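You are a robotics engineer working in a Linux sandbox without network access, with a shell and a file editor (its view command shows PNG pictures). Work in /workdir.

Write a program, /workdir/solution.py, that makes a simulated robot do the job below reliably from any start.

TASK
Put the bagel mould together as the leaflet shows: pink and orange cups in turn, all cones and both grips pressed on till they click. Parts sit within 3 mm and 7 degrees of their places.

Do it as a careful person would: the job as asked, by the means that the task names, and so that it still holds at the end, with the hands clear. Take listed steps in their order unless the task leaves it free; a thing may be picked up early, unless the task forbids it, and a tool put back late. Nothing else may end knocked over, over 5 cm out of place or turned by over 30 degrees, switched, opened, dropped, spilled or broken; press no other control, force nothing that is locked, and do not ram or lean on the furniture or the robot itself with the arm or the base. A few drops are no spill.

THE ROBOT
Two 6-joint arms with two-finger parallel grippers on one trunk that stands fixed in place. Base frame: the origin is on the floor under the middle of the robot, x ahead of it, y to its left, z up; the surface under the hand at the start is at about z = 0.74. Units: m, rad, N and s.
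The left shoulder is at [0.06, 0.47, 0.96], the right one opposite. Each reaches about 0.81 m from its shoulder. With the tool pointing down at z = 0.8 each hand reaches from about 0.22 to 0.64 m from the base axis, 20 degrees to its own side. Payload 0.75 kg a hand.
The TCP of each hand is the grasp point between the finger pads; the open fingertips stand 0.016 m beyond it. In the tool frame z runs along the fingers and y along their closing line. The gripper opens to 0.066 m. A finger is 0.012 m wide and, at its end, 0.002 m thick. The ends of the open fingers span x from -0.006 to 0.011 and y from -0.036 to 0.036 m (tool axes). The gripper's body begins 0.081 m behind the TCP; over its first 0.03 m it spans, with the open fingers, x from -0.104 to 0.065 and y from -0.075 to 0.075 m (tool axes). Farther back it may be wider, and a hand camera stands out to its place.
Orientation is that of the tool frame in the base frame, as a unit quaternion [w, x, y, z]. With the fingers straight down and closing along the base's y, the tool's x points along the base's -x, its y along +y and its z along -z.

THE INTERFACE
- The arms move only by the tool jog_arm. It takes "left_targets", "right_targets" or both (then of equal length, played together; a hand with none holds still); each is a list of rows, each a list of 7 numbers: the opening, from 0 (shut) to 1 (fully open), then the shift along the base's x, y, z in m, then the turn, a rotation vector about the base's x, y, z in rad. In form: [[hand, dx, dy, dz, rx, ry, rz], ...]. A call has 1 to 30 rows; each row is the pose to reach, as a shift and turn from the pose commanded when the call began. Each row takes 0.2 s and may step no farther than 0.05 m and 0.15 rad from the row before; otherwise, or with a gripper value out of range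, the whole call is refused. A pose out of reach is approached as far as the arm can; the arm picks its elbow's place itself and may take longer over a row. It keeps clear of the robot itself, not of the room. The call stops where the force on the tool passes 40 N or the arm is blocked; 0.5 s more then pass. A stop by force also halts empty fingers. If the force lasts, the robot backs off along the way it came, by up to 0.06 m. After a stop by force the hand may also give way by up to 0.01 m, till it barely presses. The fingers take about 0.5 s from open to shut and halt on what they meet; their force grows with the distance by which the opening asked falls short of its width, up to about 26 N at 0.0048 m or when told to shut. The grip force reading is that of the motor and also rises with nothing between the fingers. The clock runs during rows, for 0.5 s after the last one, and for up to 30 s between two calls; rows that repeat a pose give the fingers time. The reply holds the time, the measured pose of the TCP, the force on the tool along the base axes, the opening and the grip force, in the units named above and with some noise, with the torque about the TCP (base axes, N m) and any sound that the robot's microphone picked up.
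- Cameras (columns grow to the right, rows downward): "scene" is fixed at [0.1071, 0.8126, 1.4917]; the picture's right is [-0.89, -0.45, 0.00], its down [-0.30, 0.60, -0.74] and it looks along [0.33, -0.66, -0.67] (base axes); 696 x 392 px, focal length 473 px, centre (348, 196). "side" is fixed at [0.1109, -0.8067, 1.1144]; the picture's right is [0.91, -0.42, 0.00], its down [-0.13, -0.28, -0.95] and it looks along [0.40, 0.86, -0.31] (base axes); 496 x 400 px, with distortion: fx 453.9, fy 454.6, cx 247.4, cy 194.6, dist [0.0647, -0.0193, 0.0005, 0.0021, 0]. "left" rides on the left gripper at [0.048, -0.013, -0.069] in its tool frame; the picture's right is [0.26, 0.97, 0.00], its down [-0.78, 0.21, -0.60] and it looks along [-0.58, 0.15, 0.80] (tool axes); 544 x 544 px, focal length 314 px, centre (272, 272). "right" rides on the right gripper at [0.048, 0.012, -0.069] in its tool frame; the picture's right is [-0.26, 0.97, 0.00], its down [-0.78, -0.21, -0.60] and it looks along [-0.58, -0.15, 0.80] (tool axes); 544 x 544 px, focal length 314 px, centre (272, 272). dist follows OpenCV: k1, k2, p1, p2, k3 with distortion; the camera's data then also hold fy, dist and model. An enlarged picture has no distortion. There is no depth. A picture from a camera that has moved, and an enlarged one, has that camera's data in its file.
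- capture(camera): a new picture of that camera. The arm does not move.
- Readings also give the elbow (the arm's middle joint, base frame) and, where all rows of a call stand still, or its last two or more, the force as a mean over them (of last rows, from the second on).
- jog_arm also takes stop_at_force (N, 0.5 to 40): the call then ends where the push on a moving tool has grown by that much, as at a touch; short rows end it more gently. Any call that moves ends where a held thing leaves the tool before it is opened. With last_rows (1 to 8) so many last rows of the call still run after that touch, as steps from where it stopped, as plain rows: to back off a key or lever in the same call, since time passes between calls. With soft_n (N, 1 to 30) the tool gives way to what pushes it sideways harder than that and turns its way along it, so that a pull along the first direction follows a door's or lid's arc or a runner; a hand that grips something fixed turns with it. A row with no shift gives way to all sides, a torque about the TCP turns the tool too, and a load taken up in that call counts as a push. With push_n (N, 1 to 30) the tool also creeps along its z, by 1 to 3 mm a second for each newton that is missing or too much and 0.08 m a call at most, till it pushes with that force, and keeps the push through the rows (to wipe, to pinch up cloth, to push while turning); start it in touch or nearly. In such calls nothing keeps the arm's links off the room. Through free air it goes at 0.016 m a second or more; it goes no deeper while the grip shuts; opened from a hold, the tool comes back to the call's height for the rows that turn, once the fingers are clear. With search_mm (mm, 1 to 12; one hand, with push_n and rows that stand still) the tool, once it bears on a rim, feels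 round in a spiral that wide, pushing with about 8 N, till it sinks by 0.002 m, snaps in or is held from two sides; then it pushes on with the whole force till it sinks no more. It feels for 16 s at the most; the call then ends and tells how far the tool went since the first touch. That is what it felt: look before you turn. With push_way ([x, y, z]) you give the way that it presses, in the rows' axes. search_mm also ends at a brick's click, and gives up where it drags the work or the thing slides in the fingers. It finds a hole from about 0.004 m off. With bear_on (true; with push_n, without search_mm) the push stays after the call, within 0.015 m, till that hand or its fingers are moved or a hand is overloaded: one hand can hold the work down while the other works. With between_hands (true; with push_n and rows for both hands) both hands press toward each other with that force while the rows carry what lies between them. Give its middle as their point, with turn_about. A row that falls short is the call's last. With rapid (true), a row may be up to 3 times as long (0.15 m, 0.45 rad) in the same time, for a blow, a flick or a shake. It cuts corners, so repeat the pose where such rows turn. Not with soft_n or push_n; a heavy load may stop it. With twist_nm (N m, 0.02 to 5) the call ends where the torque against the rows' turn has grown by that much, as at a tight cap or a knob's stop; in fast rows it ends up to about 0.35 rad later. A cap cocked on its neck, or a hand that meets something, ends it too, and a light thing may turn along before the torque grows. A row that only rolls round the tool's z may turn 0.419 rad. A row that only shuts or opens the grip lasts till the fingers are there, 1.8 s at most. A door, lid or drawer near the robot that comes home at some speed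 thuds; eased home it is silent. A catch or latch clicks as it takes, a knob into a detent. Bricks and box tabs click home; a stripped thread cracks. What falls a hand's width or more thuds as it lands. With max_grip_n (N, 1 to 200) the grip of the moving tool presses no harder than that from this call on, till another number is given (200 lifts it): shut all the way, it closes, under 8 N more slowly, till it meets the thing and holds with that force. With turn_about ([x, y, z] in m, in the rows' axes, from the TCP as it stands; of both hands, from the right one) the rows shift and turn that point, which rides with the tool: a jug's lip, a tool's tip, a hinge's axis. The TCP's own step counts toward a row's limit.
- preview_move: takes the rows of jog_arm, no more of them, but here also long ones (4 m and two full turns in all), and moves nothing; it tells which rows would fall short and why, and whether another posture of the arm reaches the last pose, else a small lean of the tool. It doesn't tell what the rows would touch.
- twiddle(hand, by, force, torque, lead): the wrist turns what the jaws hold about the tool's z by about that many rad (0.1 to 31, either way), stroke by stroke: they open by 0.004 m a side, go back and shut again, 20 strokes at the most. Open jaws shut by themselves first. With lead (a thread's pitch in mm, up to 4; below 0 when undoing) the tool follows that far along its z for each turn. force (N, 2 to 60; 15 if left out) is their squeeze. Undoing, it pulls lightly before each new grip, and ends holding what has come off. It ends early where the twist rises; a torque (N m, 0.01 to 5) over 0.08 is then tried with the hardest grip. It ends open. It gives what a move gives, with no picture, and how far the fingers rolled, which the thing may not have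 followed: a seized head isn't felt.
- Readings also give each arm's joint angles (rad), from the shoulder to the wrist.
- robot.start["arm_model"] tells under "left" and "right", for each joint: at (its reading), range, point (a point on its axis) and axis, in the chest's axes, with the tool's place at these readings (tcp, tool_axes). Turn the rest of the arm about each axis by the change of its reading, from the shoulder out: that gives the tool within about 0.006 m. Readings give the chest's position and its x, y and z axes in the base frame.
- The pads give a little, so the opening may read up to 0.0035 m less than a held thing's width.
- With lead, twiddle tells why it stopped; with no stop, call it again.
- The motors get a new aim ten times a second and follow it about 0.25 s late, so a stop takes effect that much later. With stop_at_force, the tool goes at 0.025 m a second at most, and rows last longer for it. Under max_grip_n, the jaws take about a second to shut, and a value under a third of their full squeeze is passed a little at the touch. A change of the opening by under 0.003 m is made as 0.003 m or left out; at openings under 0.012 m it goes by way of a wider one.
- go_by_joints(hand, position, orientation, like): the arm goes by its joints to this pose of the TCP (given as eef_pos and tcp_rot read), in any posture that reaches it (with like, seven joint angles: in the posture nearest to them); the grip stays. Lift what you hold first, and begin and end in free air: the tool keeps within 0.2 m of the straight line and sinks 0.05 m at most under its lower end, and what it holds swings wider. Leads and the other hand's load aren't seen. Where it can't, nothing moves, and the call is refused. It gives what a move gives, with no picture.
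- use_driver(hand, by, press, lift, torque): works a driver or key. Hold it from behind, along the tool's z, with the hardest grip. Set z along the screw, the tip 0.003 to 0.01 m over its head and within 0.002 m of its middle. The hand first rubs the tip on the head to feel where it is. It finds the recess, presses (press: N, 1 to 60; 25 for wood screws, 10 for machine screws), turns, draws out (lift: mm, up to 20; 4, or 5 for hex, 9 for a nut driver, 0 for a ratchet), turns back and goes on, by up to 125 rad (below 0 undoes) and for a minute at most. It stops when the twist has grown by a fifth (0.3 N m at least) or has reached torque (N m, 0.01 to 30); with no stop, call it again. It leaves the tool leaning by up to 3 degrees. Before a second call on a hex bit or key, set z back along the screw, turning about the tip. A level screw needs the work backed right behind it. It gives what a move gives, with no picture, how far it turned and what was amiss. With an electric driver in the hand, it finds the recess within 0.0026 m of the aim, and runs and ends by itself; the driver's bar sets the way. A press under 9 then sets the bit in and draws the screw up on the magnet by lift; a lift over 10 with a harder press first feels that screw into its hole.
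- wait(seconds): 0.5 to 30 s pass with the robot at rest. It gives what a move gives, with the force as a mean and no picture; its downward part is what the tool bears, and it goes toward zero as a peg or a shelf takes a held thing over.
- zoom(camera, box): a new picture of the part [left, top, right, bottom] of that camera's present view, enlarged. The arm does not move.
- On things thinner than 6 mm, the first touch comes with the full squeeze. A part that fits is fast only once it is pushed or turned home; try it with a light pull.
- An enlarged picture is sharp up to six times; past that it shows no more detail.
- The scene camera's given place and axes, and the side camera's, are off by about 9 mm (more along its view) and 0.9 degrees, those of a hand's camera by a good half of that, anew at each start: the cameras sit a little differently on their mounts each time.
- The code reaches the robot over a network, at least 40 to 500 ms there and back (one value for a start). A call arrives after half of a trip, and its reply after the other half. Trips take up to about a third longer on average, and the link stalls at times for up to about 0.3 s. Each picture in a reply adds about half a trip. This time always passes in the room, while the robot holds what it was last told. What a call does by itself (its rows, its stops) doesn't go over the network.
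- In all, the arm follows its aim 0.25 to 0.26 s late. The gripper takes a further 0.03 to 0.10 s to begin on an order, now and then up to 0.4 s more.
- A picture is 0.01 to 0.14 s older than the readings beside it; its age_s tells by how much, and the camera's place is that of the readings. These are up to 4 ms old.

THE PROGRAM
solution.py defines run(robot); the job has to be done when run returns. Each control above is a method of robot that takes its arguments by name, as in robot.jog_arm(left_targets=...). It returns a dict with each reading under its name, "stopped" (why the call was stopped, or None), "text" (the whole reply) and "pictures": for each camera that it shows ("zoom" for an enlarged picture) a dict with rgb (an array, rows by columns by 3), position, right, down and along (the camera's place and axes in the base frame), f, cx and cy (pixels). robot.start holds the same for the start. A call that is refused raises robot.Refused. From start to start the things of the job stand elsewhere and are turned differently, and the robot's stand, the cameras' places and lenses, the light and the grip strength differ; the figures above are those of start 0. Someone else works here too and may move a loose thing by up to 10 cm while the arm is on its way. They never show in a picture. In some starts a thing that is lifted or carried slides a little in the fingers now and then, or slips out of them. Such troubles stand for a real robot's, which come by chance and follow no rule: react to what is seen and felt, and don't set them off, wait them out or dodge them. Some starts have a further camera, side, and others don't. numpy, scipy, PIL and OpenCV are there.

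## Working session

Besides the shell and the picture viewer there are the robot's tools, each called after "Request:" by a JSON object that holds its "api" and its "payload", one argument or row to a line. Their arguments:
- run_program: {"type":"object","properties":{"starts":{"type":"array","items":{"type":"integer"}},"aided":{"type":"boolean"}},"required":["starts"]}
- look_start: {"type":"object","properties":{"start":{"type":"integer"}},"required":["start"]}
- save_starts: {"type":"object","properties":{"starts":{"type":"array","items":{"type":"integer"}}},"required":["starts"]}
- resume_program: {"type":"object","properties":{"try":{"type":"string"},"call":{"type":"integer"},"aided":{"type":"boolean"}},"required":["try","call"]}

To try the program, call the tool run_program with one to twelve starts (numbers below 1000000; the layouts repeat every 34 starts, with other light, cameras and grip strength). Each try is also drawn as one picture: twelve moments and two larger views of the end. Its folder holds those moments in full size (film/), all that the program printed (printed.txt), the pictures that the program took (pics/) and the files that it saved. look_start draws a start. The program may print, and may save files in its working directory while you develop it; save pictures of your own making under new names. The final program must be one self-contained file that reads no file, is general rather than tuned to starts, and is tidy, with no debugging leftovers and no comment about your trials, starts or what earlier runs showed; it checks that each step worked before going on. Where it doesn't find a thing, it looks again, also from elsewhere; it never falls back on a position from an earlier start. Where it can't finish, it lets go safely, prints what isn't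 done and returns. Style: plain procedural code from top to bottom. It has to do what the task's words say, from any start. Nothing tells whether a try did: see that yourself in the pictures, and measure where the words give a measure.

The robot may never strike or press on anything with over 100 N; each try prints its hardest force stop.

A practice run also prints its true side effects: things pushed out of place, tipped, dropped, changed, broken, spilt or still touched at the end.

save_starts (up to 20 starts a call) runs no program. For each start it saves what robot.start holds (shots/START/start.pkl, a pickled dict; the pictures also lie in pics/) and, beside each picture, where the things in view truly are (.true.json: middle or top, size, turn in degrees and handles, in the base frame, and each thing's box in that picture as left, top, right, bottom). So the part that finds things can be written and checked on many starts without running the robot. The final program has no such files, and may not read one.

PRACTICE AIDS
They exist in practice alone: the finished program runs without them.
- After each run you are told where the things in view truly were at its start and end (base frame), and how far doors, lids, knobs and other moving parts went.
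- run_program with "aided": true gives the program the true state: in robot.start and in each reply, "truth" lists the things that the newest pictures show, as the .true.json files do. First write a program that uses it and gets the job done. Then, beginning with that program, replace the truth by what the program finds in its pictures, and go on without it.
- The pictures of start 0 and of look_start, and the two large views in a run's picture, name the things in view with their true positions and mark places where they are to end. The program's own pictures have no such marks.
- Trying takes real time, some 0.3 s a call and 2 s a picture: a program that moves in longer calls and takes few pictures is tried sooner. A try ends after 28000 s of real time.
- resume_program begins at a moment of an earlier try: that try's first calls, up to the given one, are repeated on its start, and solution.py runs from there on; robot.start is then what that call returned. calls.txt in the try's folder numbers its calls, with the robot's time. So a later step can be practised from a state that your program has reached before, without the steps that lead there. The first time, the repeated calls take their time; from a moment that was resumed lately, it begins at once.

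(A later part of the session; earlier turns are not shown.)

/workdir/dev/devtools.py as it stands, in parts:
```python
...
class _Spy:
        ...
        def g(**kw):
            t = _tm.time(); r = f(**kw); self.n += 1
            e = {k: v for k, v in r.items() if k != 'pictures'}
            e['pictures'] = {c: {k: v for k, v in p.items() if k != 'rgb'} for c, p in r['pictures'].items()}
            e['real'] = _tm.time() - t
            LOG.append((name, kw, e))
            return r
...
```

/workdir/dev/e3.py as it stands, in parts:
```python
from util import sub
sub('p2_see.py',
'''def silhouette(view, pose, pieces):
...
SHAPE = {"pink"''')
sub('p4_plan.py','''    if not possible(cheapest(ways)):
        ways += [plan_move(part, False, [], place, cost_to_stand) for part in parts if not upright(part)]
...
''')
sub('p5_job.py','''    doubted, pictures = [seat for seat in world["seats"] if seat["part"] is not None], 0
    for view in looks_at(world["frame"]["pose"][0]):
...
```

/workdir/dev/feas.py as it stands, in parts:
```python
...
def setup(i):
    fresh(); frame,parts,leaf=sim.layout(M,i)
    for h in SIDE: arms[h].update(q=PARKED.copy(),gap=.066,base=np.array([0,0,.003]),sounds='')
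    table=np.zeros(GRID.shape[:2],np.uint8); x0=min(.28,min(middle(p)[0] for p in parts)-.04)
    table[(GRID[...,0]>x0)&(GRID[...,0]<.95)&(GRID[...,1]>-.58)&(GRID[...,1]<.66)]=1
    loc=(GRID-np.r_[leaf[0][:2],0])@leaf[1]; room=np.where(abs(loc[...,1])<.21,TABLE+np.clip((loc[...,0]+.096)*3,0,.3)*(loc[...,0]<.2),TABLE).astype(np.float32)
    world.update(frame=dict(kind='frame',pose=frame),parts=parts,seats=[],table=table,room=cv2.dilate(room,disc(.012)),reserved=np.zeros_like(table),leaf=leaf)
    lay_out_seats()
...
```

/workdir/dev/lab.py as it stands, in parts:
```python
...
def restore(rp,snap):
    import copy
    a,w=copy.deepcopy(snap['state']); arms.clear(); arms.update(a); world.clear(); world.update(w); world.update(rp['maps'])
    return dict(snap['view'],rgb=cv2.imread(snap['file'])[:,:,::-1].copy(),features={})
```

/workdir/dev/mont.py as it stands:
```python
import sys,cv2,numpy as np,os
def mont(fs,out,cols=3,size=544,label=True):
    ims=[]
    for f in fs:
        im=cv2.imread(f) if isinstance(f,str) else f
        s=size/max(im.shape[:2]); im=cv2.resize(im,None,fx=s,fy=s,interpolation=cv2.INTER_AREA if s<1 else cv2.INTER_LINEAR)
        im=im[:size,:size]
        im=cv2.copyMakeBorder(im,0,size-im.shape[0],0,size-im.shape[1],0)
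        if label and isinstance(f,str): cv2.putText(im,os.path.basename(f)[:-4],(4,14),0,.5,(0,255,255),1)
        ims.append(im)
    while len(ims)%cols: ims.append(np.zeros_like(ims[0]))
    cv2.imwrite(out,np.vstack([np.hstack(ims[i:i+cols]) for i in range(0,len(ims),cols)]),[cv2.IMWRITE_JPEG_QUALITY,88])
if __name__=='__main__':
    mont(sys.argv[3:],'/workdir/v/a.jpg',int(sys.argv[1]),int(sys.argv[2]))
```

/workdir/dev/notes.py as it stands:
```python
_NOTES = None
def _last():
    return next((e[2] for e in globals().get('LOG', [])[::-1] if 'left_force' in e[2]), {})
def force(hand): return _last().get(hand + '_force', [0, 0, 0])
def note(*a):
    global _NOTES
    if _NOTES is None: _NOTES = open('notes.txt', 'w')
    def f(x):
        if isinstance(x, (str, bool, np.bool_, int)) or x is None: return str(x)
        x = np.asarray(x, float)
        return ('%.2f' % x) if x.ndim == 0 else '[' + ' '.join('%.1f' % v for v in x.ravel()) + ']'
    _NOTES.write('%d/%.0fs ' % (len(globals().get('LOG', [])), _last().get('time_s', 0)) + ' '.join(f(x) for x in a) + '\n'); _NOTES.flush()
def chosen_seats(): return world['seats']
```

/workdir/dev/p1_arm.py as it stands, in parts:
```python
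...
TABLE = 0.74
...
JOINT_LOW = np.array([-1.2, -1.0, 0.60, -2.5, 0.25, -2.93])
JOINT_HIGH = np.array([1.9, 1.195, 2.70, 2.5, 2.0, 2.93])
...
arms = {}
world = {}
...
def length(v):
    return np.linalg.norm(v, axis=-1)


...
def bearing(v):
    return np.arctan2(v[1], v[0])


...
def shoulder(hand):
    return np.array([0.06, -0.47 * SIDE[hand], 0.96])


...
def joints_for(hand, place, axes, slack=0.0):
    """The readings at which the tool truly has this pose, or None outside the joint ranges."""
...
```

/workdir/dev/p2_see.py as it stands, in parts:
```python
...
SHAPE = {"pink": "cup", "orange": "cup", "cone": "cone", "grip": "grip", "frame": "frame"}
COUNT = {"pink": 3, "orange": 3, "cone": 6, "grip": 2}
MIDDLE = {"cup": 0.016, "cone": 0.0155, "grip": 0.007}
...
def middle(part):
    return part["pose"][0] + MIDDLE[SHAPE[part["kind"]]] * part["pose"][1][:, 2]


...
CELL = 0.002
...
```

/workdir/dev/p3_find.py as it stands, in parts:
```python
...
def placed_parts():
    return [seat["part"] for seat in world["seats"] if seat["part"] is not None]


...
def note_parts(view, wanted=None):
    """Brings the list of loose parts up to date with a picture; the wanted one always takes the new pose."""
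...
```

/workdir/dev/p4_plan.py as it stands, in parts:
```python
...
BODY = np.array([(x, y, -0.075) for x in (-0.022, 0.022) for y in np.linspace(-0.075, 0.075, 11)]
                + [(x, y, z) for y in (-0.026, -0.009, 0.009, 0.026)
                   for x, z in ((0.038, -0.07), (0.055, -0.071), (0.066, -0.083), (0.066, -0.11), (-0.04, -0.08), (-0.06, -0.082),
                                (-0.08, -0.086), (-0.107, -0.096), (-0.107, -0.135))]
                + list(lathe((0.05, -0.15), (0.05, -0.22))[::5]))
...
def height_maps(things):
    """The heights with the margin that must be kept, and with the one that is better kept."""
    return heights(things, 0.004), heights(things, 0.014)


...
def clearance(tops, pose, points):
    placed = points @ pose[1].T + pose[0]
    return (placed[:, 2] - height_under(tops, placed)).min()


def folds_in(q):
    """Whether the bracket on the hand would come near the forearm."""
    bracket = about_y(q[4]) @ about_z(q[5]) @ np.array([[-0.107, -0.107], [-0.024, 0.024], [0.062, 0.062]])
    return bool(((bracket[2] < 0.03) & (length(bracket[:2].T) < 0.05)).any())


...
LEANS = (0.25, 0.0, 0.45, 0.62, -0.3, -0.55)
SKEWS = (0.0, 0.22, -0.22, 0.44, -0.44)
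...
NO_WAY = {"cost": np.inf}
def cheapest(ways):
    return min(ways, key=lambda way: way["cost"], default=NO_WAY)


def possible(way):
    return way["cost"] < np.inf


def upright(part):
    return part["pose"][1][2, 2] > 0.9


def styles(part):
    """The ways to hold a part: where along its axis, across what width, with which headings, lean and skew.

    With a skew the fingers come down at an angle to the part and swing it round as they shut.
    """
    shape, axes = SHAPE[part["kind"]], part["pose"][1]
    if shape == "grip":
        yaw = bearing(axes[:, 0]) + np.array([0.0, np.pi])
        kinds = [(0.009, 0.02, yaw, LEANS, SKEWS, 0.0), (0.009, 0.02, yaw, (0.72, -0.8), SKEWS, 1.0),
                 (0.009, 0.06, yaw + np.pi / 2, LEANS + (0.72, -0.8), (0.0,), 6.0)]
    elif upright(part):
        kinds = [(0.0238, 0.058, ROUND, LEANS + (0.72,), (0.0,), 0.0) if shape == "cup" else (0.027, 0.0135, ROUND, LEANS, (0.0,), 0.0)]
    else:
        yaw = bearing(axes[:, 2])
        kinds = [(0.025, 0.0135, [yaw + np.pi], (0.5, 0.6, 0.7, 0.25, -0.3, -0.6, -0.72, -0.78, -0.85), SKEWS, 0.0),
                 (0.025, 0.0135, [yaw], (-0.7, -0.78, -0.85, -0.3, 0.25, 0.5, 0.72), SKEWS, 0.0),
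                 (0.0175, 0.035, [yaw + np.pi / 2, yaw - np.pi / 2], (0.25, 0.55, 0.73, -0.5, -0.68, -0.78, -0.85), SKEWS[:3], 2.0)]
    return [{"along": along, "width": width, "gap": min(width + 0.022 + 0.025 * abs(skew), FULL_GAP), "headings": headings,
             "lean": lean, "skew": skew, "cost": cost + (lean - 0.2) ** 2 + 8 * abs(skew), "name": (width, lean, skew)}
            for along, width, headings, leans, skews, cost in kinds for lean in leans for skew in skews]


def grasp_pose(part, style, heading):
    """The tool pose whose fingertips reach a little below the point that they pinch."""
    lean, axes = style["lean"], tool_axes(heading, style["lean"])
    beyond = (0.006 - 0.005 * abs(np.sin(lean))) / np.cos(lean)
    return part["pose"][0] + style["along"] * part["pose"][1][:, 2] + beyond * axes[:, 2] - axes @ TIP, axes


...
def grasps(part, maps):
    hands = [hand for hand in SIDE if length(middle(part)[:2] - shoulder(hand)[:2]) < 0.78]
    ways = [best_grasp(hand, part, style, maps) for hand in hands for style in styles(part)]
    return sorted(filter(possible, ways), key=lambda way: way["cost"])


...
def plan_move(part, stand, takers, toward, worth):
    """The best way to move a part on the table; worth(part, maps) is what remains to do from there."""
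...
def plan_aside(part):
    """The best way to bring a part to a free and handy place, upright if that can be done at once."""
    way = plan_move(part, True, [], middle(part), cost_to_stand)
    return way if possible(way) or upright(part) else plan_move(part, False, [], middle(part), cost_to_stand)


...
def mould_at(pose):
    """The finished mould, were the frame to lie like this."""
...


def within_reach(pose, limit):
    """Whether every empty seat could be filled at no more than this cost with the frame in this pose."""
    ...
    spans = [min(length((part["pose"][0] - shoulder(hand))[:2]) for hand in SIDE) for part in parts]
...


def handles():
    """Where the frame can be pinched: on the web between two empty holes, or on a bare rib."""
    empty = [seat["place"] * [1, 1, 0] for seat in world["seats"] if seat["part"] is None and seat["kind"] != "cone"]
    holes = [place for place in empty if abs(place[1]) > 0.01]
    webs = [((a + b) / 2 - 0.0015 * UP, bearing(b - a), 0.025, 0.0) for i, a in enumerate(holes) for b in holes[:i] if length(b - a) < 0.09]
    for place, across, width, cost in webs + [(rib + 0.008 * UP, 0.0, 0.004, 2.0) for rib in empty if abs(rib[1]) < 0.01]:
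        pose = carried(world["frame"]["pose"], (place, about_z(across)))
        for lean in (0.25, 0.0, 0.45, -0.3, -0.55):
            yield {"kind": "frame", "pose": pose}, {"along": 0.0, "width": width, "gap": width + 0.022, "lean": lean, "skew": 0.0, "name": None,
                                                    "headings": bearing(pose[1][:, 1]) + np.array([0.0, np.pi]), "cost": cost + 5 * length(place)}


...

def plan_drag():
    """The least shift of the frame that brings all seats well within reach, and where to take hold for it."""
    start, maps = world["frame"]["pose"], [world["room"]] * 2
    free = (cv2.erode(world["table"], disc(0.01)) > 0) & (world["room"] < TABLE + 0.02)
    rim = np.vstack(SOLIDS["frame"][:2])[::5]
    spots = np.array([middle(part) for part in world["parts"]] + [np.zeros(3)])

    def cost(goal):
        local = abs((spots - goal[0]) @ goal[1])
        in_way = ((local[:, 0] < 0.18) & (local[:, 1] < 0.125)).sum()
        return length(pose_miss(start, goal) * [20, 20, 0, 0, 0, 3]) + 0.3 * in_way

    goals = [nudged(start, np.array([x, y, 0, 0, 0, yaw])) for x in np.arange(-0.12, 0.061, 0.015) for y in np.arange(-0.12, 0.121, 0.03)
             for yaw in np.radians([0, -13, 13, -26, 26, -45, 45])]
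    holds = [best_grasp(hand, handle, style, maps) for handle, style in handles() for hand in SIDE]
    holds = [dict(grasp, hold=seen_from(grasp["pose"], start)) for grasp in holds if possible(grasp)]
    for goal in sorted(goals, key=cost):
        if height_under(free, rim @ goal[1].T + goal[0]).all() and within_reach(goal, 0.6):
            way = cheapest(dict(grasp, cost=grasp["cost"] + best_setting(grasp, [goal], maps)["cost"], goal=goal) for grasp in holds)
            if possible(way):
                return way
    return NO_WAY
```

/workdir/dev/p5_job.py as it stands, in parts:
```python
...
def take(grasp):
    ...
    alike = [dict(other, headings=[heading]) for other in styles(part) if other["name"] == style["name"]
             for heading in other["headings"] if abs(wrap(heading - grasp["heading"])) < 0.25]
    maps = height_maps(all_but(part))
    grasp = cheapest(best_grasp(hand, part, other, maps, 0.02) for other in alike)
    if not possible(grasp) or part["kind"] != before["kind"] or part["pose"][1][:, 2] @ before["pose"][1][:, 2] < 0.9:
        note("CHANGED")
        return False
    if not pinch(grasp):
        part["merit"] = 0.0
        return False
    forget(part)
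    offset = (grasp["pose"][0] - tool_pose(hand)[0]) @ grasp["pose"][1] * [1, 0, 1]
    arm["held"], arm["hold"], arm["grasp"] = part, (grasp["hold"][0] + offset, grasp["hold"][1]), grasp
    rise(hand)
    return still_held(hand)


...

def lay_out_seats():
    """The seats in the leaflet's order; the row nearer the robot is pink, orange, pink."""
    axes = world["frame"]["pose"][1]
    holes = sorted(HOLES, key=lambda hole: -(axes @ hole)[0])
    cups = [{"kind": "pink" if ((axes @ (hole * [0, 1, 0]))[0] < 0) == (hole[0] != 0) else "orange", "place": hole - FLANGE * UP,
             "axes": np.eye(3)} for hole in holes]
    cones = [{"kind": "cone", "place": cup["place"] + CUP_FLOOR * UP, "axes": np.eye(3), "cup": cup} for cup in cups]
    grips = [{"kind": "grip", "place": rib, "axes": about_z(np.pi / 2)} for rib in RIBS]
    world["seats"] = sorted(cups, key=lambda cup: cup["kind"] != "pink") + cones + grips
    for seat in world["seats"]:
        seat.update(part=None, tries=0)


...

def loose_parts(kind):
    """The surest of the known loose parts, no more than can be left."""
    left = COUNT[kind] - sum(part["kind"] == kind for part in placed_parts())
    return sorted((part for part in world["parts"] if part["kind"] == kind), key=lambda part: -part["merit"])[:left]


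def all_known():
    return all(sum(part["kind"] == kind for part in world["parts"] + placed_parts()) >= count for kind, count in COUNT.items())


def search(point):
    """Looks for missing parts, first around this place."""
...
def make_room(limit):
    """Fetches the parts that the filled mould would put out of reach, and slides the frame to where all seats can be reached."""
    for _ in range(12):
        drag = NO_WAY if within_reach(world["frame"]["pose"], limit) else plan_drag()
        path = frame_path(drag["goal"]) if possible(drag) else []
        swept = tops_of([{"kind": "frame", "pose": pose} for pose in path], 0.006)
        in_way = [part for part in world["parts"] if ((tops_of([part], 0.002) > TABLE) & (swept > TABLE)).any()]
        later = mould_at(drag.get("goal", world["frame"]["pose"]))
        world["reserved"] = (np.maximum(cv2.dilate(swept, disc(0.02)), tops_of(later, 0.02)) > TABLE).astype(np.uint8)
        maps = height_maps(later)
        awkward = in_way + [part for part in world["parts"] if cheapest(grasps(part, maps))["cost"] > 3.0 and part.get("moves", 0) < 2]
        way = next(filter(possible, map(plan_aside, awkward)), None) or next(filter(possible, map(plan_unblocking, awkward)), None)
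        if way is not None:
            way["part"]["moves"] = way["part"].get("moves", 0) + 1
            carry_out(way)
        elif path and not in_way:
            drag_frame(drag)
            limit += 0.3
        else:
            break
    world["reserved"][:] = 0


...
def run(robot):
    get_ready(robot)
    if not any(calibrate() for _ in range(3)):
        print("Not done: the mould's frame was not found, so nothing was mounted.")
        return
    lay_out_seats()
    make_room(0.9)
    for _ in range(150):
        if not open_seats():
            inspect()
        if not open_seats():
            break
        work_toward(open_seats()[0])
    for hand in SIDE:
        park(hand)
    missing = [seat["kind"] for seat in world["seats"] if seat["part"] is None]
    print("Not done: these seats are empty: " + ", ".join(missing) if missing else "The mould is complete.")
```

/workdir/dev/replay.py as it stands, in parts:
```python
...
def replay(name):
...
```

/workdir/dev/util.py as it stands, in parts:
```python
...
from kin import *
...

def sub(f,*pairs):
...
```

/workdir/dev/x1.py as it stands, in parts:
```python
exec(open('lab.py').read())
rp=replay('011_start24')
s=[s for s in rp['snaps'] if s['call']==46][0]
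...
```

View /workdir/v/a.jpg

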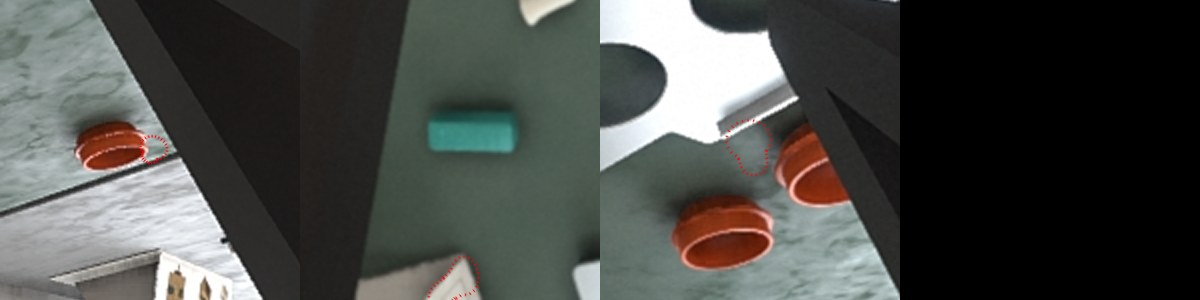

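```bash
cd /workdir/dev; python3 - <<'E'
from util import sub
sub('p4_plan.py',
'''                 (0.0175, 0.035, [yaw + np.pi / 2, yaw - np.pi / 2], (0.25, 0.55, 0.73, -0.5, -0.68, -0.78, -0.85), SKEWS[:3], 2.0)]
''','''                 (0.0175, 0.035, [yaw + np.pi / 2, yaw - np.pi / 2], (0.25, 0.55, 0.73, -0.5, -0.6, -0.68, -0.78, -0.85), SKEWS[:3], 2.0),
                 (0.0175, 0.0135, [yaw, yaw + np.pi], (0.55, 0.73, -0.5, -0.6, -0.68, -0.78), (0.66, -0.66, 0.9, -0.9, 1.1, -1.1), 0.0)]
''',
'''        kinds = [(0.009, 0.02, yaw, LEANS, SKEWS, 0.0), (0.009, 0.02, yaw, (0.72, -0.8), SKEWS, 1.0),
''','''        kinds = [(0.009, 0.02, yaw, LEANS[:-1], SKEWS, 0.0), (0.009, 0.02, yaw, (-0.55, 0.72, -0.8), SKEWS, 1.0),
''',
'''def handles():''','''def hems_in(pose, parts):
    """Whether the mould as it is now, in this pose, would keep the hands from one of these parts."""
    things = mould_at(pose)
    maps = height_maps(things[:1] + [thing for thing, seat in zip(things[1:], world["seats"]) if seat["part"] is not None]) if parts else None
    return any(not grasps(part, maps) for part in parts)


def handles():''',
'''def plan_drag():
    """The least shift of the frame that brings all seats well within reach, and where to take hold for it."""''',
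'''def plan_drag(hemmed):
    """The least shift of the frame that frees these parts and has all seats well within reach, and where to take hold for it."""''',
'''.all() and within_reach(goal, 0.6):''','''.all() and within_reach(goal, 0.6) and not hems_in(goal, hemmed):''')
sub('p5_job.py',
'''def loose_parts(kind):
    """The surest of the known loose parts, no more than can be left."""
    left = COUNT[kind] - sum(part["kind"] == kind for part in placed_parts())
    return sorted((part for part in world["parts"] if part["kind"] == kind), key=lambda part: -part["merit"])[:left]


def all_known():
    return all(sum(part["kind"] == kind for part in world["parts"] + placed_parts()) >= count for kind, count in COUNT.items())
''','''def loose_parts(*kinds):
    """The surest of the known loose parts, no more of a kind than can be left."""
    parts = sorted(world["parts"], key=lambda part: -part["merit"])
    return [part for kind in kinds for part in [part for part in parts if part["kind"] == kind][:missing().count(kind)]]


def missing():
    return [seat["kind"] for seat in world["seats"] if seat["part"] is None]


def all_known():
    return sum(part["merit"] > 0.35 for part in loose_parts(*KINDS)) == len(missing())
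''',
'''        drag = NO_WAY if within_reach(world["frame"]["pose"], limit) else plan_drag()
''','''        parts = loose_parts(*KINDS)
        hemmed = [part for part in parts if hems_in(world["frame"]["pose"], [part]) and grasps(part, [world["room"]] * 2)]
        drag = NO_WAY if within_reach(world["frame"]["pose"], limit) and not hemmed else plan_drag(hemmed)
''',
'''        in_way = [part for part in world["parts"] if (''','''        in_way = [part for part in parts if (''',
'''[part for part in world["parts"] if cheapest(grasps(part, maps))''','''[part for part in parts if cheapest(grasps(part, maps))''',
'''        elif path and not in_way:''','''        elif path:''',
'''    lay_out_seats()
    make_room(0.9)
''','''    lay_out_seats()
    if not all_known():
        search(world["frame"]["pose"][0])
    make_room(0.9)
''',
'''    missing = [seat["kind"] for seat in world["seats"] if seat["part"] is None]
    print("Not done: these seats are empty: " + ", ".join(missing) if missing else "The mould is complete.")''',
'''    print("Not done: these seats are empty: " + ", ".join(missing()) if missing() else "The mould is complete.")''',
'''        part["merit"] = 0.0
''','''        part["merit"] = 0.4
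''')
sub('p2_see.py','''COUNT = {"pink": 3, "orange": 3, "cone": 6, "grip": 2}''','''KINDS = ("pink", "orange", "cone", "grip")''')
E
grep -n COUNT p*.py sim.py feas2.py; cat feas2.py | head -50; cat sim.py | head -120
```

```text
exec(open('/workdir/dev/feas.py').read().split("def seat_cost")[0].replace("room=cv2.dilate(room,disc(.012))","room=np.maximum(cv2.dilate(room,disc(.012)),ROBOT_STAND)"))
if __name__=='__main__':
  for i in map(int,sys.argv[1:]) if sys.argv[1:] else range(34):
    setup(i); f=world['frame']['pose']; t=time.time()
    for p in world['parts']: p['failures']=[]
    far=lambda p:min(length(p[:2]-shoulder(h)[:2]) for h in SIDE)
    ok=within_reach(f,.9); s='%d %s'%(i,np.round(np.r_[f[0][:2]*1000,np.degrees(bearing(f[1][:,0]))]))
    goal=f
    if not ok:
        w=plan_drag(); s+=' DRAG '+('none' if not possible(w) else '%s %s lean %.2f w%d c%.1f'%(np.round(pose_miss(f,w['goal'])[[0,1,5]]*[1000,1000,57.3]),w['hand'],w['style']['lean'],w['style']['width']*1000,w['cost']))
        if possible(w): goal=w['goal']
    s+=' %.1fs'%(time.time()-t); later=height_maps(mould_at(goal)); bare=height_maps([world['frame']])
    for p in world['parts']:
        c=cheapest(grasps(p,later))
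        if c['cost']>2.5:
            n=cheapest(grasps(p,height_maps(all_but(p)))); b=cheapest(grasps(p,bare))
            s+=' | %s(%d,%d)r%d later %.1f now %.1f bare %.1f %s'%(p['kind'],*(middle(p)[:2]*1000),far(middle(p))*1000,c['cost'],n['cost'],b['cost'],b.get('style',{}).get('name'))
    print(s)
# a kinematic stand-in with flat rendering, to run the program's logic offline
import sys,os,pickle,time,importlib.util,numpy as np,cv2
sys.path.insert(0,'/workdir/dev')
from util import things
from scipy.spatial.transform import Rotation
def module():
    spec=importlib.util.spec_from_file_location('sol','/workdir/solution.py'); m=importlib.util.module_from_spec(spec); spec.loader.exec_module(m); return m
KIND={'pink ring cup':'pink','orange ring cup':'orange','centre cone':'cone','end grip':'grip'}
COL={'pink':(200,120,175),'orange':(200,75,30),'cone':(235,230,220),'grip':(45,150,135)}
BAND=np.array([3,21,8,3.4,4,3.5])*1e-3
def sag(q):
    u,f=.306*np.sin(q[1]+.1974),.3*np.sin(q[1]+q[2]); return np.array([0,.063*u+.038*f,.031*f,0,0.001,0])
def layout(M,i):
    T=things(i); parts=[]; f=[t for t in T if t['name']=='mould frame'][0]
    frame=(np.r_[f['centre'][:2],.756],M.about_z(np.radians(f['yaw'])))
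    for t in T:
        k=KIND.get(t['name'])
        if k and not any(p['kind']==k and M.length(M.middle(p)[:2]-t['centre'][:2])<.008 for p in parts):
            R=M.about_z(np.radians(t['yaw'])+(np.pi/2 if k=='grip' else 0))@(M.LYING if k=='cone' else np.eye(3))
            parts.append(dict(kind=k,pose=M.resting(M.SHAPE[k],np.array(t['centre']),R),merit=1.,view=0))
    lf=[t for t in T if t['name']=='leaflet']; lf=lf[0] if lf else dict(centre=[max([.79,f['centre'][0]+.23]+[M.middle(p)[0]+.143 for p in parts if abs(M.middle(p)[1]-f['centre'][1]*.5)<.25]),f['centre'][1]*.5,0],yaw=-90)
    return frame,parts,(np.r_[lf['centre'][:2],.74],M.about_z(np.radians(lf['yaw'])+np.pi/2))
class Robot:
    class Refused(Exception): pass
    def __init__(s,i,M,slips=0):
        s.M=M; s.rng=np.random.default_rng(i); s.slips=slips
        s.start=pickle.load(open(f'/workdir/shots/{i%34}/start.pkl','rb')); s.r=dict(s.start); s.frame,s.parts,s.leaf=layout(M,i)
        s.q={h:np.delete(s.start[h+'_joint angles'],2) for h in M.SIDE}; s.P={h:M.forward(h,s.q[h]-sag(s.q[h])) for h in M.SIDE}
        s.off={h:s.rng.normal(size=6)*[.01,.005,.005,.03,.03,.03] for h in M.SIDE}; s.gap={h:.066 for h in M.SIDE}; s.held={h:None for h in M.SIDE}; s.n=0; s.t=0; s.sound=''; s.drag=None
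    def tool(s,h): return s.M.forward(h,s.q[h]+s.off[h])
    def reply(s,stop=None):
        s.n+=1; s.t+=.8
        for h in s.q:
            s.r[h+'_joint angles']=list(np.insert(np.round(s.q[h]/.00153)*.00153,2,0)); s.r[h+'_finger_gap']=s.gap[h]
        r=dict(s.r,pictures={},text='',heard=s.sound,time_s=s.t,stopped=stop); s.sound=''; return r
    def seats(s,k):
        M=s.M; P=[h-M.FLANGE*M.UP for h in M.HOLES] if k in('pink','orange') else [h+(M.CUP_FLOOR-M.FLANGE)*M.UP for h in M.HOLES] if k=='cone' else M.RIBS
        return [s.frame[0]+s.frame[1]@p for p in P]
    def drop(s,h):
        M=s.M; p=s.held[h][0]; s.held[h]=None; R=p['pose'][1]; near=[c for c in s.seats(p['kind']) if M.length(c[:2]-p['pose'][0][:2])<(.02 if p.get('fast') else .003)]
        if R[2,2]>.9:
            R=M.about_z(M.bearing(R[:,0]))
            if near: p['pose']=(near[0],R); p['in']=True; return
            p['pose']=M.resting(M.SHAPE[p['kind']],p['pose'][0],R)
        else: p['pose']=M.resting(M.SHAPE[p['kind']],M.middle(p),M.about_z(M.bearing(R[:,2]))@M.LYING if p['kind']=='cone' else np.eye(3))
    def fingers(s,h,want):
        M=s.M; T=s.tool(h)
        if s.held[h]:
            if want>s.gap[h]: s.drop(h); s.gap[h]=want
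            return
        if s.drag:
            if want>s.gap[h]: s.drag=None; s.gap[h]=want
            return
        tip=T[0]+T[1]@M.TIP
        if want<.02 and tip[2]<.755 and any(M.length((s.frame[0]+s.frame[1]@(a+b)/2-tip)[:2])<.012 for a in M.HOLES for b in M.HOLES if .08<M.length(a-b)<.09):
            s.drag=M.seen_from(T,s.frame); s.gap[h]=.024; return
        for p in s.parts:
            pl,ax=M.seen_from(T,p['pose'])
            if p['kind']=='cone' and p['pose'][1][2,2]<.5 or p['kind']=='grip':
                a=p['pose'][1][:,2 if p['kind']=='cone' else 0]; d=M.wrap(4*(M.bearing(T[1][:,1])-M.bearing(a)))/4
                if want<.01 and M.length(M.middle(p)-tip)<.02 and abs(d)<.55: pl,ax=M.seen_from(T,(tip+M.about_z(d)@(p['pose'][0]-tip),M.about_z(d)@p['pose'][1]))
            P=np.vstack([np.vstack([q,(q+np.roll(q,40,0))/2,(3*q+np.roll(q,40,0))/4]) for q in M.solids(p)])@ax.T+pl-M.TIP
            if p['kind']=='grip': P=np.array([(x,y,z) for x in np.linspace(-.03,.03,31) for y in np.linspace(-.01,.01,5) for z in (0,.005,.01,.014)])@ax.T+pl-M.TIP
            P=P[(abs(P[:,0])<.006)&(P[:,2]<0)&(P[:,2]>-.03)]
            if len(P) and abs(P[:,1]).max()<s.gap[h]/2+.001 and want<np.ptp(P[:,1]):
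                pl=pl-[0,(P[:,1].max()+P[:,1].min())/2,0]; s.held[h]=(p,(pl,ax)); s.gap[h]=np.ptp(P[:,1])-.001; p['in']=False; return
        s.gap[h]=want
    def jog_arm(s,left_targets=None,right_targets=None,**k):
        M=s.M
        for h,rows in (('left',left_targets),('right',right_targets)):
            if rows is None: continue
            a=np.vstack([np.zeros(7),rows]); assert 1<=len(rows)<=30
            for u,v in zip(a,a[1:]): assert M.length(u[1:4]-v[1:4])<=.05 and M.length(M.turn_of(M.turn(u[4:])@M.turn(v[4:]).T))<=.15,(u,v)
            for row in a[1:]:
                s.t+=.2; p,R=s.P[h]; p=p+row[1:4]; R=M.turn(row[4:])@R; T0=s.tool(h)
                c=M.inverse(h,p,R); c=c+sag(c); s.q[h]=np.clip(s.q[h],c-BAND,c+BAND); s.fingers(h,row[0]*.066); T=s.tool(h)
                tip=T[0]+T[1]@M.TIP
                if s.drag: s.frame=M.level_pose(M.carried(T,s.drag))
                if s.held[h]:
                    o,hold=s.held[h]; o['pose']=M.carried(T,hold)
                    if o['kind'] in('cone','grip') and not o.get('fast') and any(M.length(c[:2]-o['pose'][0][:2])<.002 and o['pose'][0][2]<c[2]-.002 for c in s.seats(o['kind'])): s.sound='snap'; o['fast']=True
                    if s.rng.random()<s.slips and o['pose'][0][2]>.77: s.drop(h); s.gap[h]=0; s.P[h]=M.forward(h,s.q[h]-sag(s.q[h])); print('slip'); return s.reply('the held thing left')
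            s.P[h]=(p,R)
        return s.reply()
    def wait(s,**k): return s.reply()
    def capture(s,camera):
        M=s.M; h=camera; s.n+=1; s.t+=.4; T=s.tool(h); cam=M.carried(T,(M.MOUNT_PLACE[h],M.MOUNT_AXES[h])); view=dict(f=313.9*2,centre=np.array([543.5,543.5])); im=np.full((1088,1088,3),(225,195,165),np.uint8)
        def poly(pose,P,col):
            pc=M.seen_from(cam,pose); L=P@pc[1].T+pc[0]
            if (L[:,2]<.005).any():
                A,B=L[L[:,2]>=.005],L[L[:,2]<.005]
                if not len(A): return
                t=((A[:,None,2]-.005)/(A[:,None,2]-B[None,:,2]))[...,None]; L=np.vstack([A,(A[:,None]*(1-t)+B[None]*t).reshape(-1,3)])
            u=(view['centre']+view['f']*L[:,:2]/L[:,2:]).astype(np.float32); ok,c=cv2.intersectConvexConvex(cv2.convexHull(u),np.float32([[-9,-9],[1100,-9],[1100,1100],[-9,1100]]))
            if ok>0: cv2.fillConvexPoly(im,np.round(c*16).astype(np.int32),col,8,4)
        I=(np.zeros(3),np.eye(3)); green=(80,100,85); x0=min(.28,min(M.middle(p)[0] for p in layout0)-.04)
        poly(I,np.array([[x,y,.74] for x in (x0,.95) for y in (-.58,.66)]),green)
        poly(s.leaf,np.array([[x,y,z] for x,z in ((-.096,0),(.096,0),(0,.265)) for y in (-.21,.21)]),(235,235,235))
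        poly(s.frame,M.slab(.1336,.0918,.004,0,-.016),(110,115,110)); poly(s.frame,M.slab(.1336,.0918,.004,0),(215,215,215))
        for g in (1,-1): poly(s.frame,np.array([[.13,.041,0],[.13,-.041,0],[.1597,.034,0],[.1597,-.034,0]])*g,(215,215,215))
        for hole in M.HOLES: poly(s.frame,M.lathe((.0293,-.001))+hole,(50,60,52))
        heldp=[x[0] for x in s.held.values() if x]
        for p in sorted(s.parts,key=lambda p:(any(p is o for o in heldp),p['kind']=='cone' and bool(p.get('in')),-M.length(M.middle(p)-cam[0]))):
            for piece in M.solids(p)[:2 if p.get('in') and p['kind'] in('pink','orange') else 3]: poly(p['pose'],piece,COL[p['kind']])
        for g in (1,-1): poly(T,(np.array([[.005,0,0],[-.005,0,0],[.005,.001,0],[.0096,.0125,-.024],[-.0172,.0033,-.036],[.015,.028,-.06],[-.025,.005,-.06],[.015,.005,-.06]])+M.TIP+[0,s.gap[h]/2,0])*[1,g,1],(40,40,42))
        rgb=cv2.GaussianBlur(cv2.resize(im,(544,544),interpolation=cv2.INTER_AREA),(0,0),.6); R=M.carried(M.forward(h,s.q[h]),(M.MOUNT_PLACE[h],M.MOUNT_AXES[h]))
        cv2.imwrite(f'{s.n:03d}_{h}.jpg',rgb[:,:,::-1])
        return dict(stopped=None,text='',pictures={h:dict(rgb=rgb,position=R[0],right=R[1][:,0],down=R[1][:,1],along=R[1][:,2],f=313.9,cx=272,cy=272)})
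if __name__=='__main__':
    for i in sys.argv[1:]:
        d=f'/tmp/mock/{i}'; os.system(f'rm -rf {d}'); os.makedirs(d); os.chdir(d); M=module(); M.calibrate_camera=lambda views:(M.arms[views[0]['hand']].update(mount=(M.MOUNT_PLACE[views[0]['hand']],M.MOUNT_AXES[views[0]['hand']])),1.0)[1]; r=Robot(int(i),M,float(os.environ.get('SLIP',0))); layout0=[dict(p) for p in r.parts]; t=time.time(); M.run(r)
        print(i,'calls',r.n,'sim',round(r.t),'in',sum(bool(p.get('in')) for p in r.parts),'fast',sum(bool(p.get('fast')) for p in r.parts),'of',len(r.parts))
```

```bash
cd /workdir/dev; sed -i 's/plan_drag();/plan_drag([]);/' feas2.py; cat p1_arm.py p2_see.py p3_find.py p4_plan.py p5_job.py notes.py > ../solution.py; (timeout 550 python3 sim.py 24 & SLIP=0.004 timeout 550 python3 sim.py 10; wait) 2>&1 | tail; grep '[A-Z][A-Z]' /tmp/mock/24/notes.txt | head -5; cat build.sh
```

```text
slip
The mould is complete.
10 calls 812 sim 1301 in 14 fast 8 of 14
Not done: these seats are empty: cone
24 calls 1206 sim 1857 in 13 fast 7 of 14
0/0s PLAN cone right [640.1 -59.5] (0.0135, -0.78, -0.9) 11.31 stand [600.0 -300.0]
0/0s CHANGED
0/0s PLAN cone right [641.5 -59.6] (0.0135, -0.68, -1.1) 13.29 stand [520.0 -440.0]
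0/0s PINCH FAILED [-0.1 0.2 0.5 -1.0 -1.2 1.4] [0.0 0.0 0.0]
0/0s PLAN pink left [477.3 430.1] (0.058, 0.62, 0.0) 0.59 mount [547.6 -14.9]
#!/bin/bash
# build.sh LIMIT files...
cd /workdir/dev; L=$1; shift
cat "$@" > ../solution.py; { echo "LIMIT_S=$L"; cat guard.py devtools.py; } >> ../solution.py
```

```bash
cd /workdir/dev; grep '[A-Z][A-Z]' /tmp/mock/24/notes.txt | grep -v -e 'pink\|orange' | cut -c1-120| awk 'NR<6 || NR>14' | head -50
```

```text
0/0s PLAN cone right [640.1 -59.5] (0.0135, -0.78, -0.9) 11.31 stand [600.0 -300.0]
0/0s CHANGED
0/0s PLAN cone right [641.5 -59.6] (0.0135, -0.68, -1.1) 13.29 stand [520.0 -440.0]
0/0s PINCH FAILED [-0.1 0.2 0.5 -1.0 -1.2 1.4] [0.0 0.0 0.0]
0/0s PLAN cone right [418.9 -255.0] (0.0135, 0.7, 0.0) 1.72 stand [360.0 -40.0]
0/0s PLAN cone right [360.0 -120.0] (0.0135, 0.25, 0.0) 0.09 mount [464.5 -20.8]
0/0s PLAN cone right [641.3 -59.4] (0.0135, -0.68, -1.1) 14.15 stand [340.0 80.0]
0/0s CHANGED
0/0s NO WAY cone 1
0/0s SEARCH [640.3 -59.7 749.3]
0/0s PLAN cone right [640.2 -59.1] (0.035, -0.68, 0.0) 5.62 lay [600.0 -460.0]
0/0s CHANGED
0/0s DRAG right [-15.0 0.0 0.0 0.0 0.0 0.0] 0.00 2.81
0/0s PINCH FAILED [-0.3 -0.3 -0.4 0.8 2.3 -2.9] [0.0 0.0 0.0]
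0/0s INSPECT
0/0s DRAG right [-15.0 0.0 0.0 0.0 0.0 0.0] 0.00 2.81
0/0s PINCH FAILED [0.6 -0.0 0.5 2.0 -2.1 -1.7] [0.0 0.0 0.0]
0/0s INSPECT
0/0s DRAG right [-15.0 0.0 0.0 0.0 0.0 0.0] 0.00 2.81
0/0s PINCH FAILED [0.1 0.3 -0.4 0.2 -1.4 0.2] [0.0 0.0 0.0]
0/0s INSPECT
0/0s DRAG right [-15.0 0.0 0.0 0.0 0.0 0.0] 0.00 2.81
0/0s PINCH FAILED [0.8 0.1 0.1 2.0 -2.1 -0.5] [0.0 0.0 0.0]
0/0s INSPECT
0/0s DRAG right [-15.0 0.0 0.0 0.0 0.0 0.0] 0.00 2.81
0/0s PINCH FAILED [1.1 -0.0 0.9 1.8 -4.0 -0.1] [0.0 0.0 0.0]
0/0s INSPECT
0/0s DRAG right [-15.0 0.0 0.0 0.0 0.0 0.0] 0.00 2.81
0/0s PINCH FAILED [0.6 -0.0 0.5 1.8 -1.9 -2.0] [0.0 0.0 0.0]
0/0s INSPECT
0/0s DRAG right [-15.0 0.0 0.0 0.0 0.0 0.0] 0.00 2.81
0/0s PINCH FAILED [0.5 -0.4 -0.4 0.1 -1.4 -1.2] [0.0 0.0 0.0]
0/0s INSPECT
0/0s DRAG right [-15.0 0.0 0.0 0.0 0.0 0.0] 0.00 2.81
0/0s PINCH FAILED [0.6 -0.0 0.5 1.8 -2.1 -1.7] [0.0 0.0 0.0]
0/0s INSPECT
0/0s DRAG right [-15.0 0.0 0.0 0.0 0.0 0.0] 0.00 2.81
0/0s PINCH FAILED [0.5 -0.5 -0.4 0.1 -1.6 -1.6] [0.0 0.0 0.0]
0/0s INSPECT
0/0s DRAG right [-15.0 0.0 0.0 0.0 0.0 0.0] 0.00 2.81
0/0s PINCH FAILED [0.9 -0.1 0.1 0.8 -3.0 -1.7] [0.0 0.0 0.0]
0/0s INSPECT
0/0s DRAG right [-15.0 0.0 0.0 0.0 0.0 0.0] 0.00 2.81
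0/0s PINCH FAILED [1.0 -0.1 0.5 1.7 -3.9 -1.1] [0.0 0.0 0.0]
0/0s INSPECT
0/0s NO WAY cone 1
0/0s SEARCH [640.3 -59.8 749.3]
0/0s PLAN cone right [640.3 -59.0] (0.035, -0.68, 0.0) 5.63 lay [600.0 -460.0]
0/0s CHANGED
0/0s DRAG right [-15.0 0.0 0.0 0.0 0.0 0.0] 0.00 2.81
```

```bash
cd /workdir/dev; cat > x11.py <<'E'
exec(open('lab.py').read())
rp=replay('011_start24'); s=[s for s in rp['snaps'] if s['call']==46][0]; v=restore(rp,s)
p=[p for p in world['parts'] if p['kind']=='cone' and middle(p)[0]>0.6][0]; note_parts(v,p); p['failures']=[]
print(middle(p),p['merit'],np.degrees(bearing(p['pose'][1][:,2])),np.degrees(bearing(middle(p)-shoulder('right'))),length((middle(p)-shoulder('right'))[:2]))
for name,maps in (('bare',[world['room']]*2),('frame',height_maps([world['frame']])),('cups',height_maps(mould_at(world['frame']['pose'])[:7])),('full',height_maps(mould_at(world['frame']['pose'])))):
    print(name,[(g['style']['name'],round(float(g['cost']),1)) for g in grasps(p,maps)[:7]])
print(np.round((world['room'][int((-0.06+0.9)/CELL),int((0.64-0.1)/CELL):int((0.74-0.1)/CELL):5]-TABLE)*1000))
for lean in (0.55,0.62,0.68,0.73,0.78,-0.55,-0.6,-0.68,-0.78,-0.85):
    row=[]
    for d in np.arange(-0.8,0.81,0.2):
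        h=bearing(middle(p)-shoulder('right'))+d+(np.pi if lean<0 else 0)
        pose=grasp_pose(p,dict(along=0.0175,lean=lean),h); q=joints_for('right',*pose,0.3)
        if q is None: row.append('   none   '); continue
        e=np.minimum(q-JOINT_LOW,JOINT_HIGH-q); j=e.argmin()
        row.append('j%d%+.2f%s%+3.0f'%(j,e[j],'F' if folds_in(q+arms['right']['offsets']) else ' ',1000*(clearance(height_maps([world['frame']])[0],pose,BODY)-0.006)))
    print(lean,' '.join(row))
E
python3 x11.py
```

```text
[ 0.64360308 -0.06466988  0.74792949] 0.8691745308267635 -72.57667680363888 34.781156186192234 0.7105526472603686
bare [((0.035, 0.73, 0.0), 3.3), ((0.035, -0.78, 0.0), 3.9), ((0.035, -0.85, 0.0), 4.1), ((0.035, -0.68, 0.0), 4.1), ((0.035, -0.68, 0.22), 5.5), ((0.035, 0.73, 0.22), 5.7), ((0.035, -0.78, 0.22), 5.9)]
frame [((0.035, -0.68, 0.0), 4.1), ((0.035, -0.78, 0.0), 4.9), ((0.035, -0.85, 0.0), 5.1), ((0.035, -0.68, 0.22), 6.5), ((0.035, -0.78, 0.22), 6.9)]
cups [((0.035, -0.68, 0.0), 4.1), ((0.035, -0.68, 0.22), 6.5)]
full []
[  0.   0.   0.   0.   0.  24.  54.  84. 114. 144.]
0.55    none       none       none    j2-0.08 +21 j5-0.24 +11 j2-0.09 +11    none       none       none   
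0.62    none       none    j1-0.06 +11 j1+0.01 +11 j5-0.24  +1 j1+0.01  +1 j1-0.06 +11    none       none   
0.68    none    j2-0.18  +2 j1-0.01  +2 j1+0.05  +2 j5-0.24  -8 j1+0.05  -8 j1-0.01  +2 j2-0.22 +18    none   
0.73    none    j1-0.10  -6 j1+0.02  -6 j1+0.07  -6 j5-0.24 -16 j1+0.07 -16 j1+0.01  -6 j1-0.11 +10    none   
0.78    none    j1-0.07 -14 j1+0.04 -14 j1+0.09 -14 j5-0.23 -24 j1+0.09 -24 j1+0.03 -14 j1-0.08  +2    none   
-0.55    none       none       none    j2-0.19 +30 j2-0.12 +30 j2-0.20 +30    none       none       none   
-0.6    none       none    j2-0.18 +25 j1-0.04 +25 j1-0.02 +25 j1-0.04 +25 j2-0.20 +25    none       none   
-0.68    none       none    j1-0.03 +18 j1+0.03 +18 j1+0.05 +18 j1+0.03 +18 j1-0.03 +18    none       none   
-0.78    none    j1-0.08  +9 j1+0.03  +9 j1+0.08  +9 j4+0.04  +9 j1+0.08  +9 j1+0.03  +9 j1-0.09  +9    none   
-0.85    none    j1-0.05  +2 j1+0.05  +2 j4+0.01  +2 j4-0.09  +2 j4+0.02  +2 j1+0.05  +2 j1-0.06  +2    none   
```

```bash
cd /workdir/dev; python3 - <<'E'
from util import sub
sub('p4_plan.py',
'''    return way if possible(way) or upright(part) else plan_move(part, False, [], middle(part), cost_to_stand)''',
'''    return way if way["cost"] < 6.0 or upright(part) else cheapest([way, plan_move(part, False, [], middle(part), cost_to_stand)])''',
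'''def hems_in(pose, parts):
    """Whether the mould as it is now, in this pose, would keep the hands from one of these parts."""
    things = mould_at(pose)
    maps = height_maps(things[:1] + [thing for thing, seat in zip(things[1:], world["seats"]) if seat["part"] is not None]) if parts else None
    return any(not grasps(part, maps) for part in parts)
''','''def hindrance(pose, part):
    """How much harder the mould as it is now, in this pose, would make it to take a part."""
    things = mould_at(pose)
    maps = height_maps(things[:1] + [thing for thing, seat in zip(things[1:], world["seats"]) if seat["part"] is not None])
    free = cheapest(grasps(part, [world["room"]] * 2))
    return cheapest(grasps(part, maps))["cost"] - free["cost"] if possible(free) else 0.0
''',
''' and not hems_in(goal, hemmed):''',''' and all(hindrance(goal, part) < 2 for part in hemmed):''')
sub('p5_job.py',
'''[part for part in parts if hems_in(world["frame"]["pose"], [part]) and grasps(part, [world["room"]] * 2)]''',
'''[part for part in parts if hindrance(world["frame"]["pose"], part) > 6]''',
'''part.get("moves", 0) < 2''','''part.get("moves", 0) < 3''')
E
cat > x12.py <<'E'
exec(open('/workdir/dev/feas2.py').read().split("if __name__")[0])
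for i in range(34):
    setup(i); t=time.time()
    for p in world['parts']: p['failures']=[]
    h=[(p['kind'],round(float(hindrance(world['frame']['pose'],p)),1)) for p in world['parts']]
    print(i,[x for x in h if x[1]>1.5],'%.1fs'%(time.time()-t),end=' | ')
E
python3 x12.py; ./build.sh 4000 p1_arm.py p2_see.py p3_find.py p4_plan.py p5_job.py notes.py
```

```text
0 [] 0.8s | 1 [] 1.1s | 2 [] 1.0s | 3 [] 1.1s | 4 [] 0.8s | 5 [] 0.9s | 6 [] 0.9s | 7 [] 0.9s | 8 [] 1.0s | 9 [] 1.0s | 10 [] 0.9s | 11 [] 1.0s | 12 [] 0.9s | 13 [] 0.9s | 14 [] 1.0s | 15 [] 0.9s | 16 [] 0.9s | 17 [] 0.9s | 18 [] 0.9s | 19 [] 1.0s | 20 [] 1.0s | 21 [] 0.9s | 22 [] 1.0s | 23 [] 1.0s | 24 [] 1.0s | 25 [] 0.8s | 26 [] 0.9s | 27 [] 1.0s | 28 [('cone', 1.8)] 0.8s | 29 [] 1.0s | 30 [] 0.8s | 31 [] 0.8s | 32 [] 0.9s | 33 [] 0.9s | 
```

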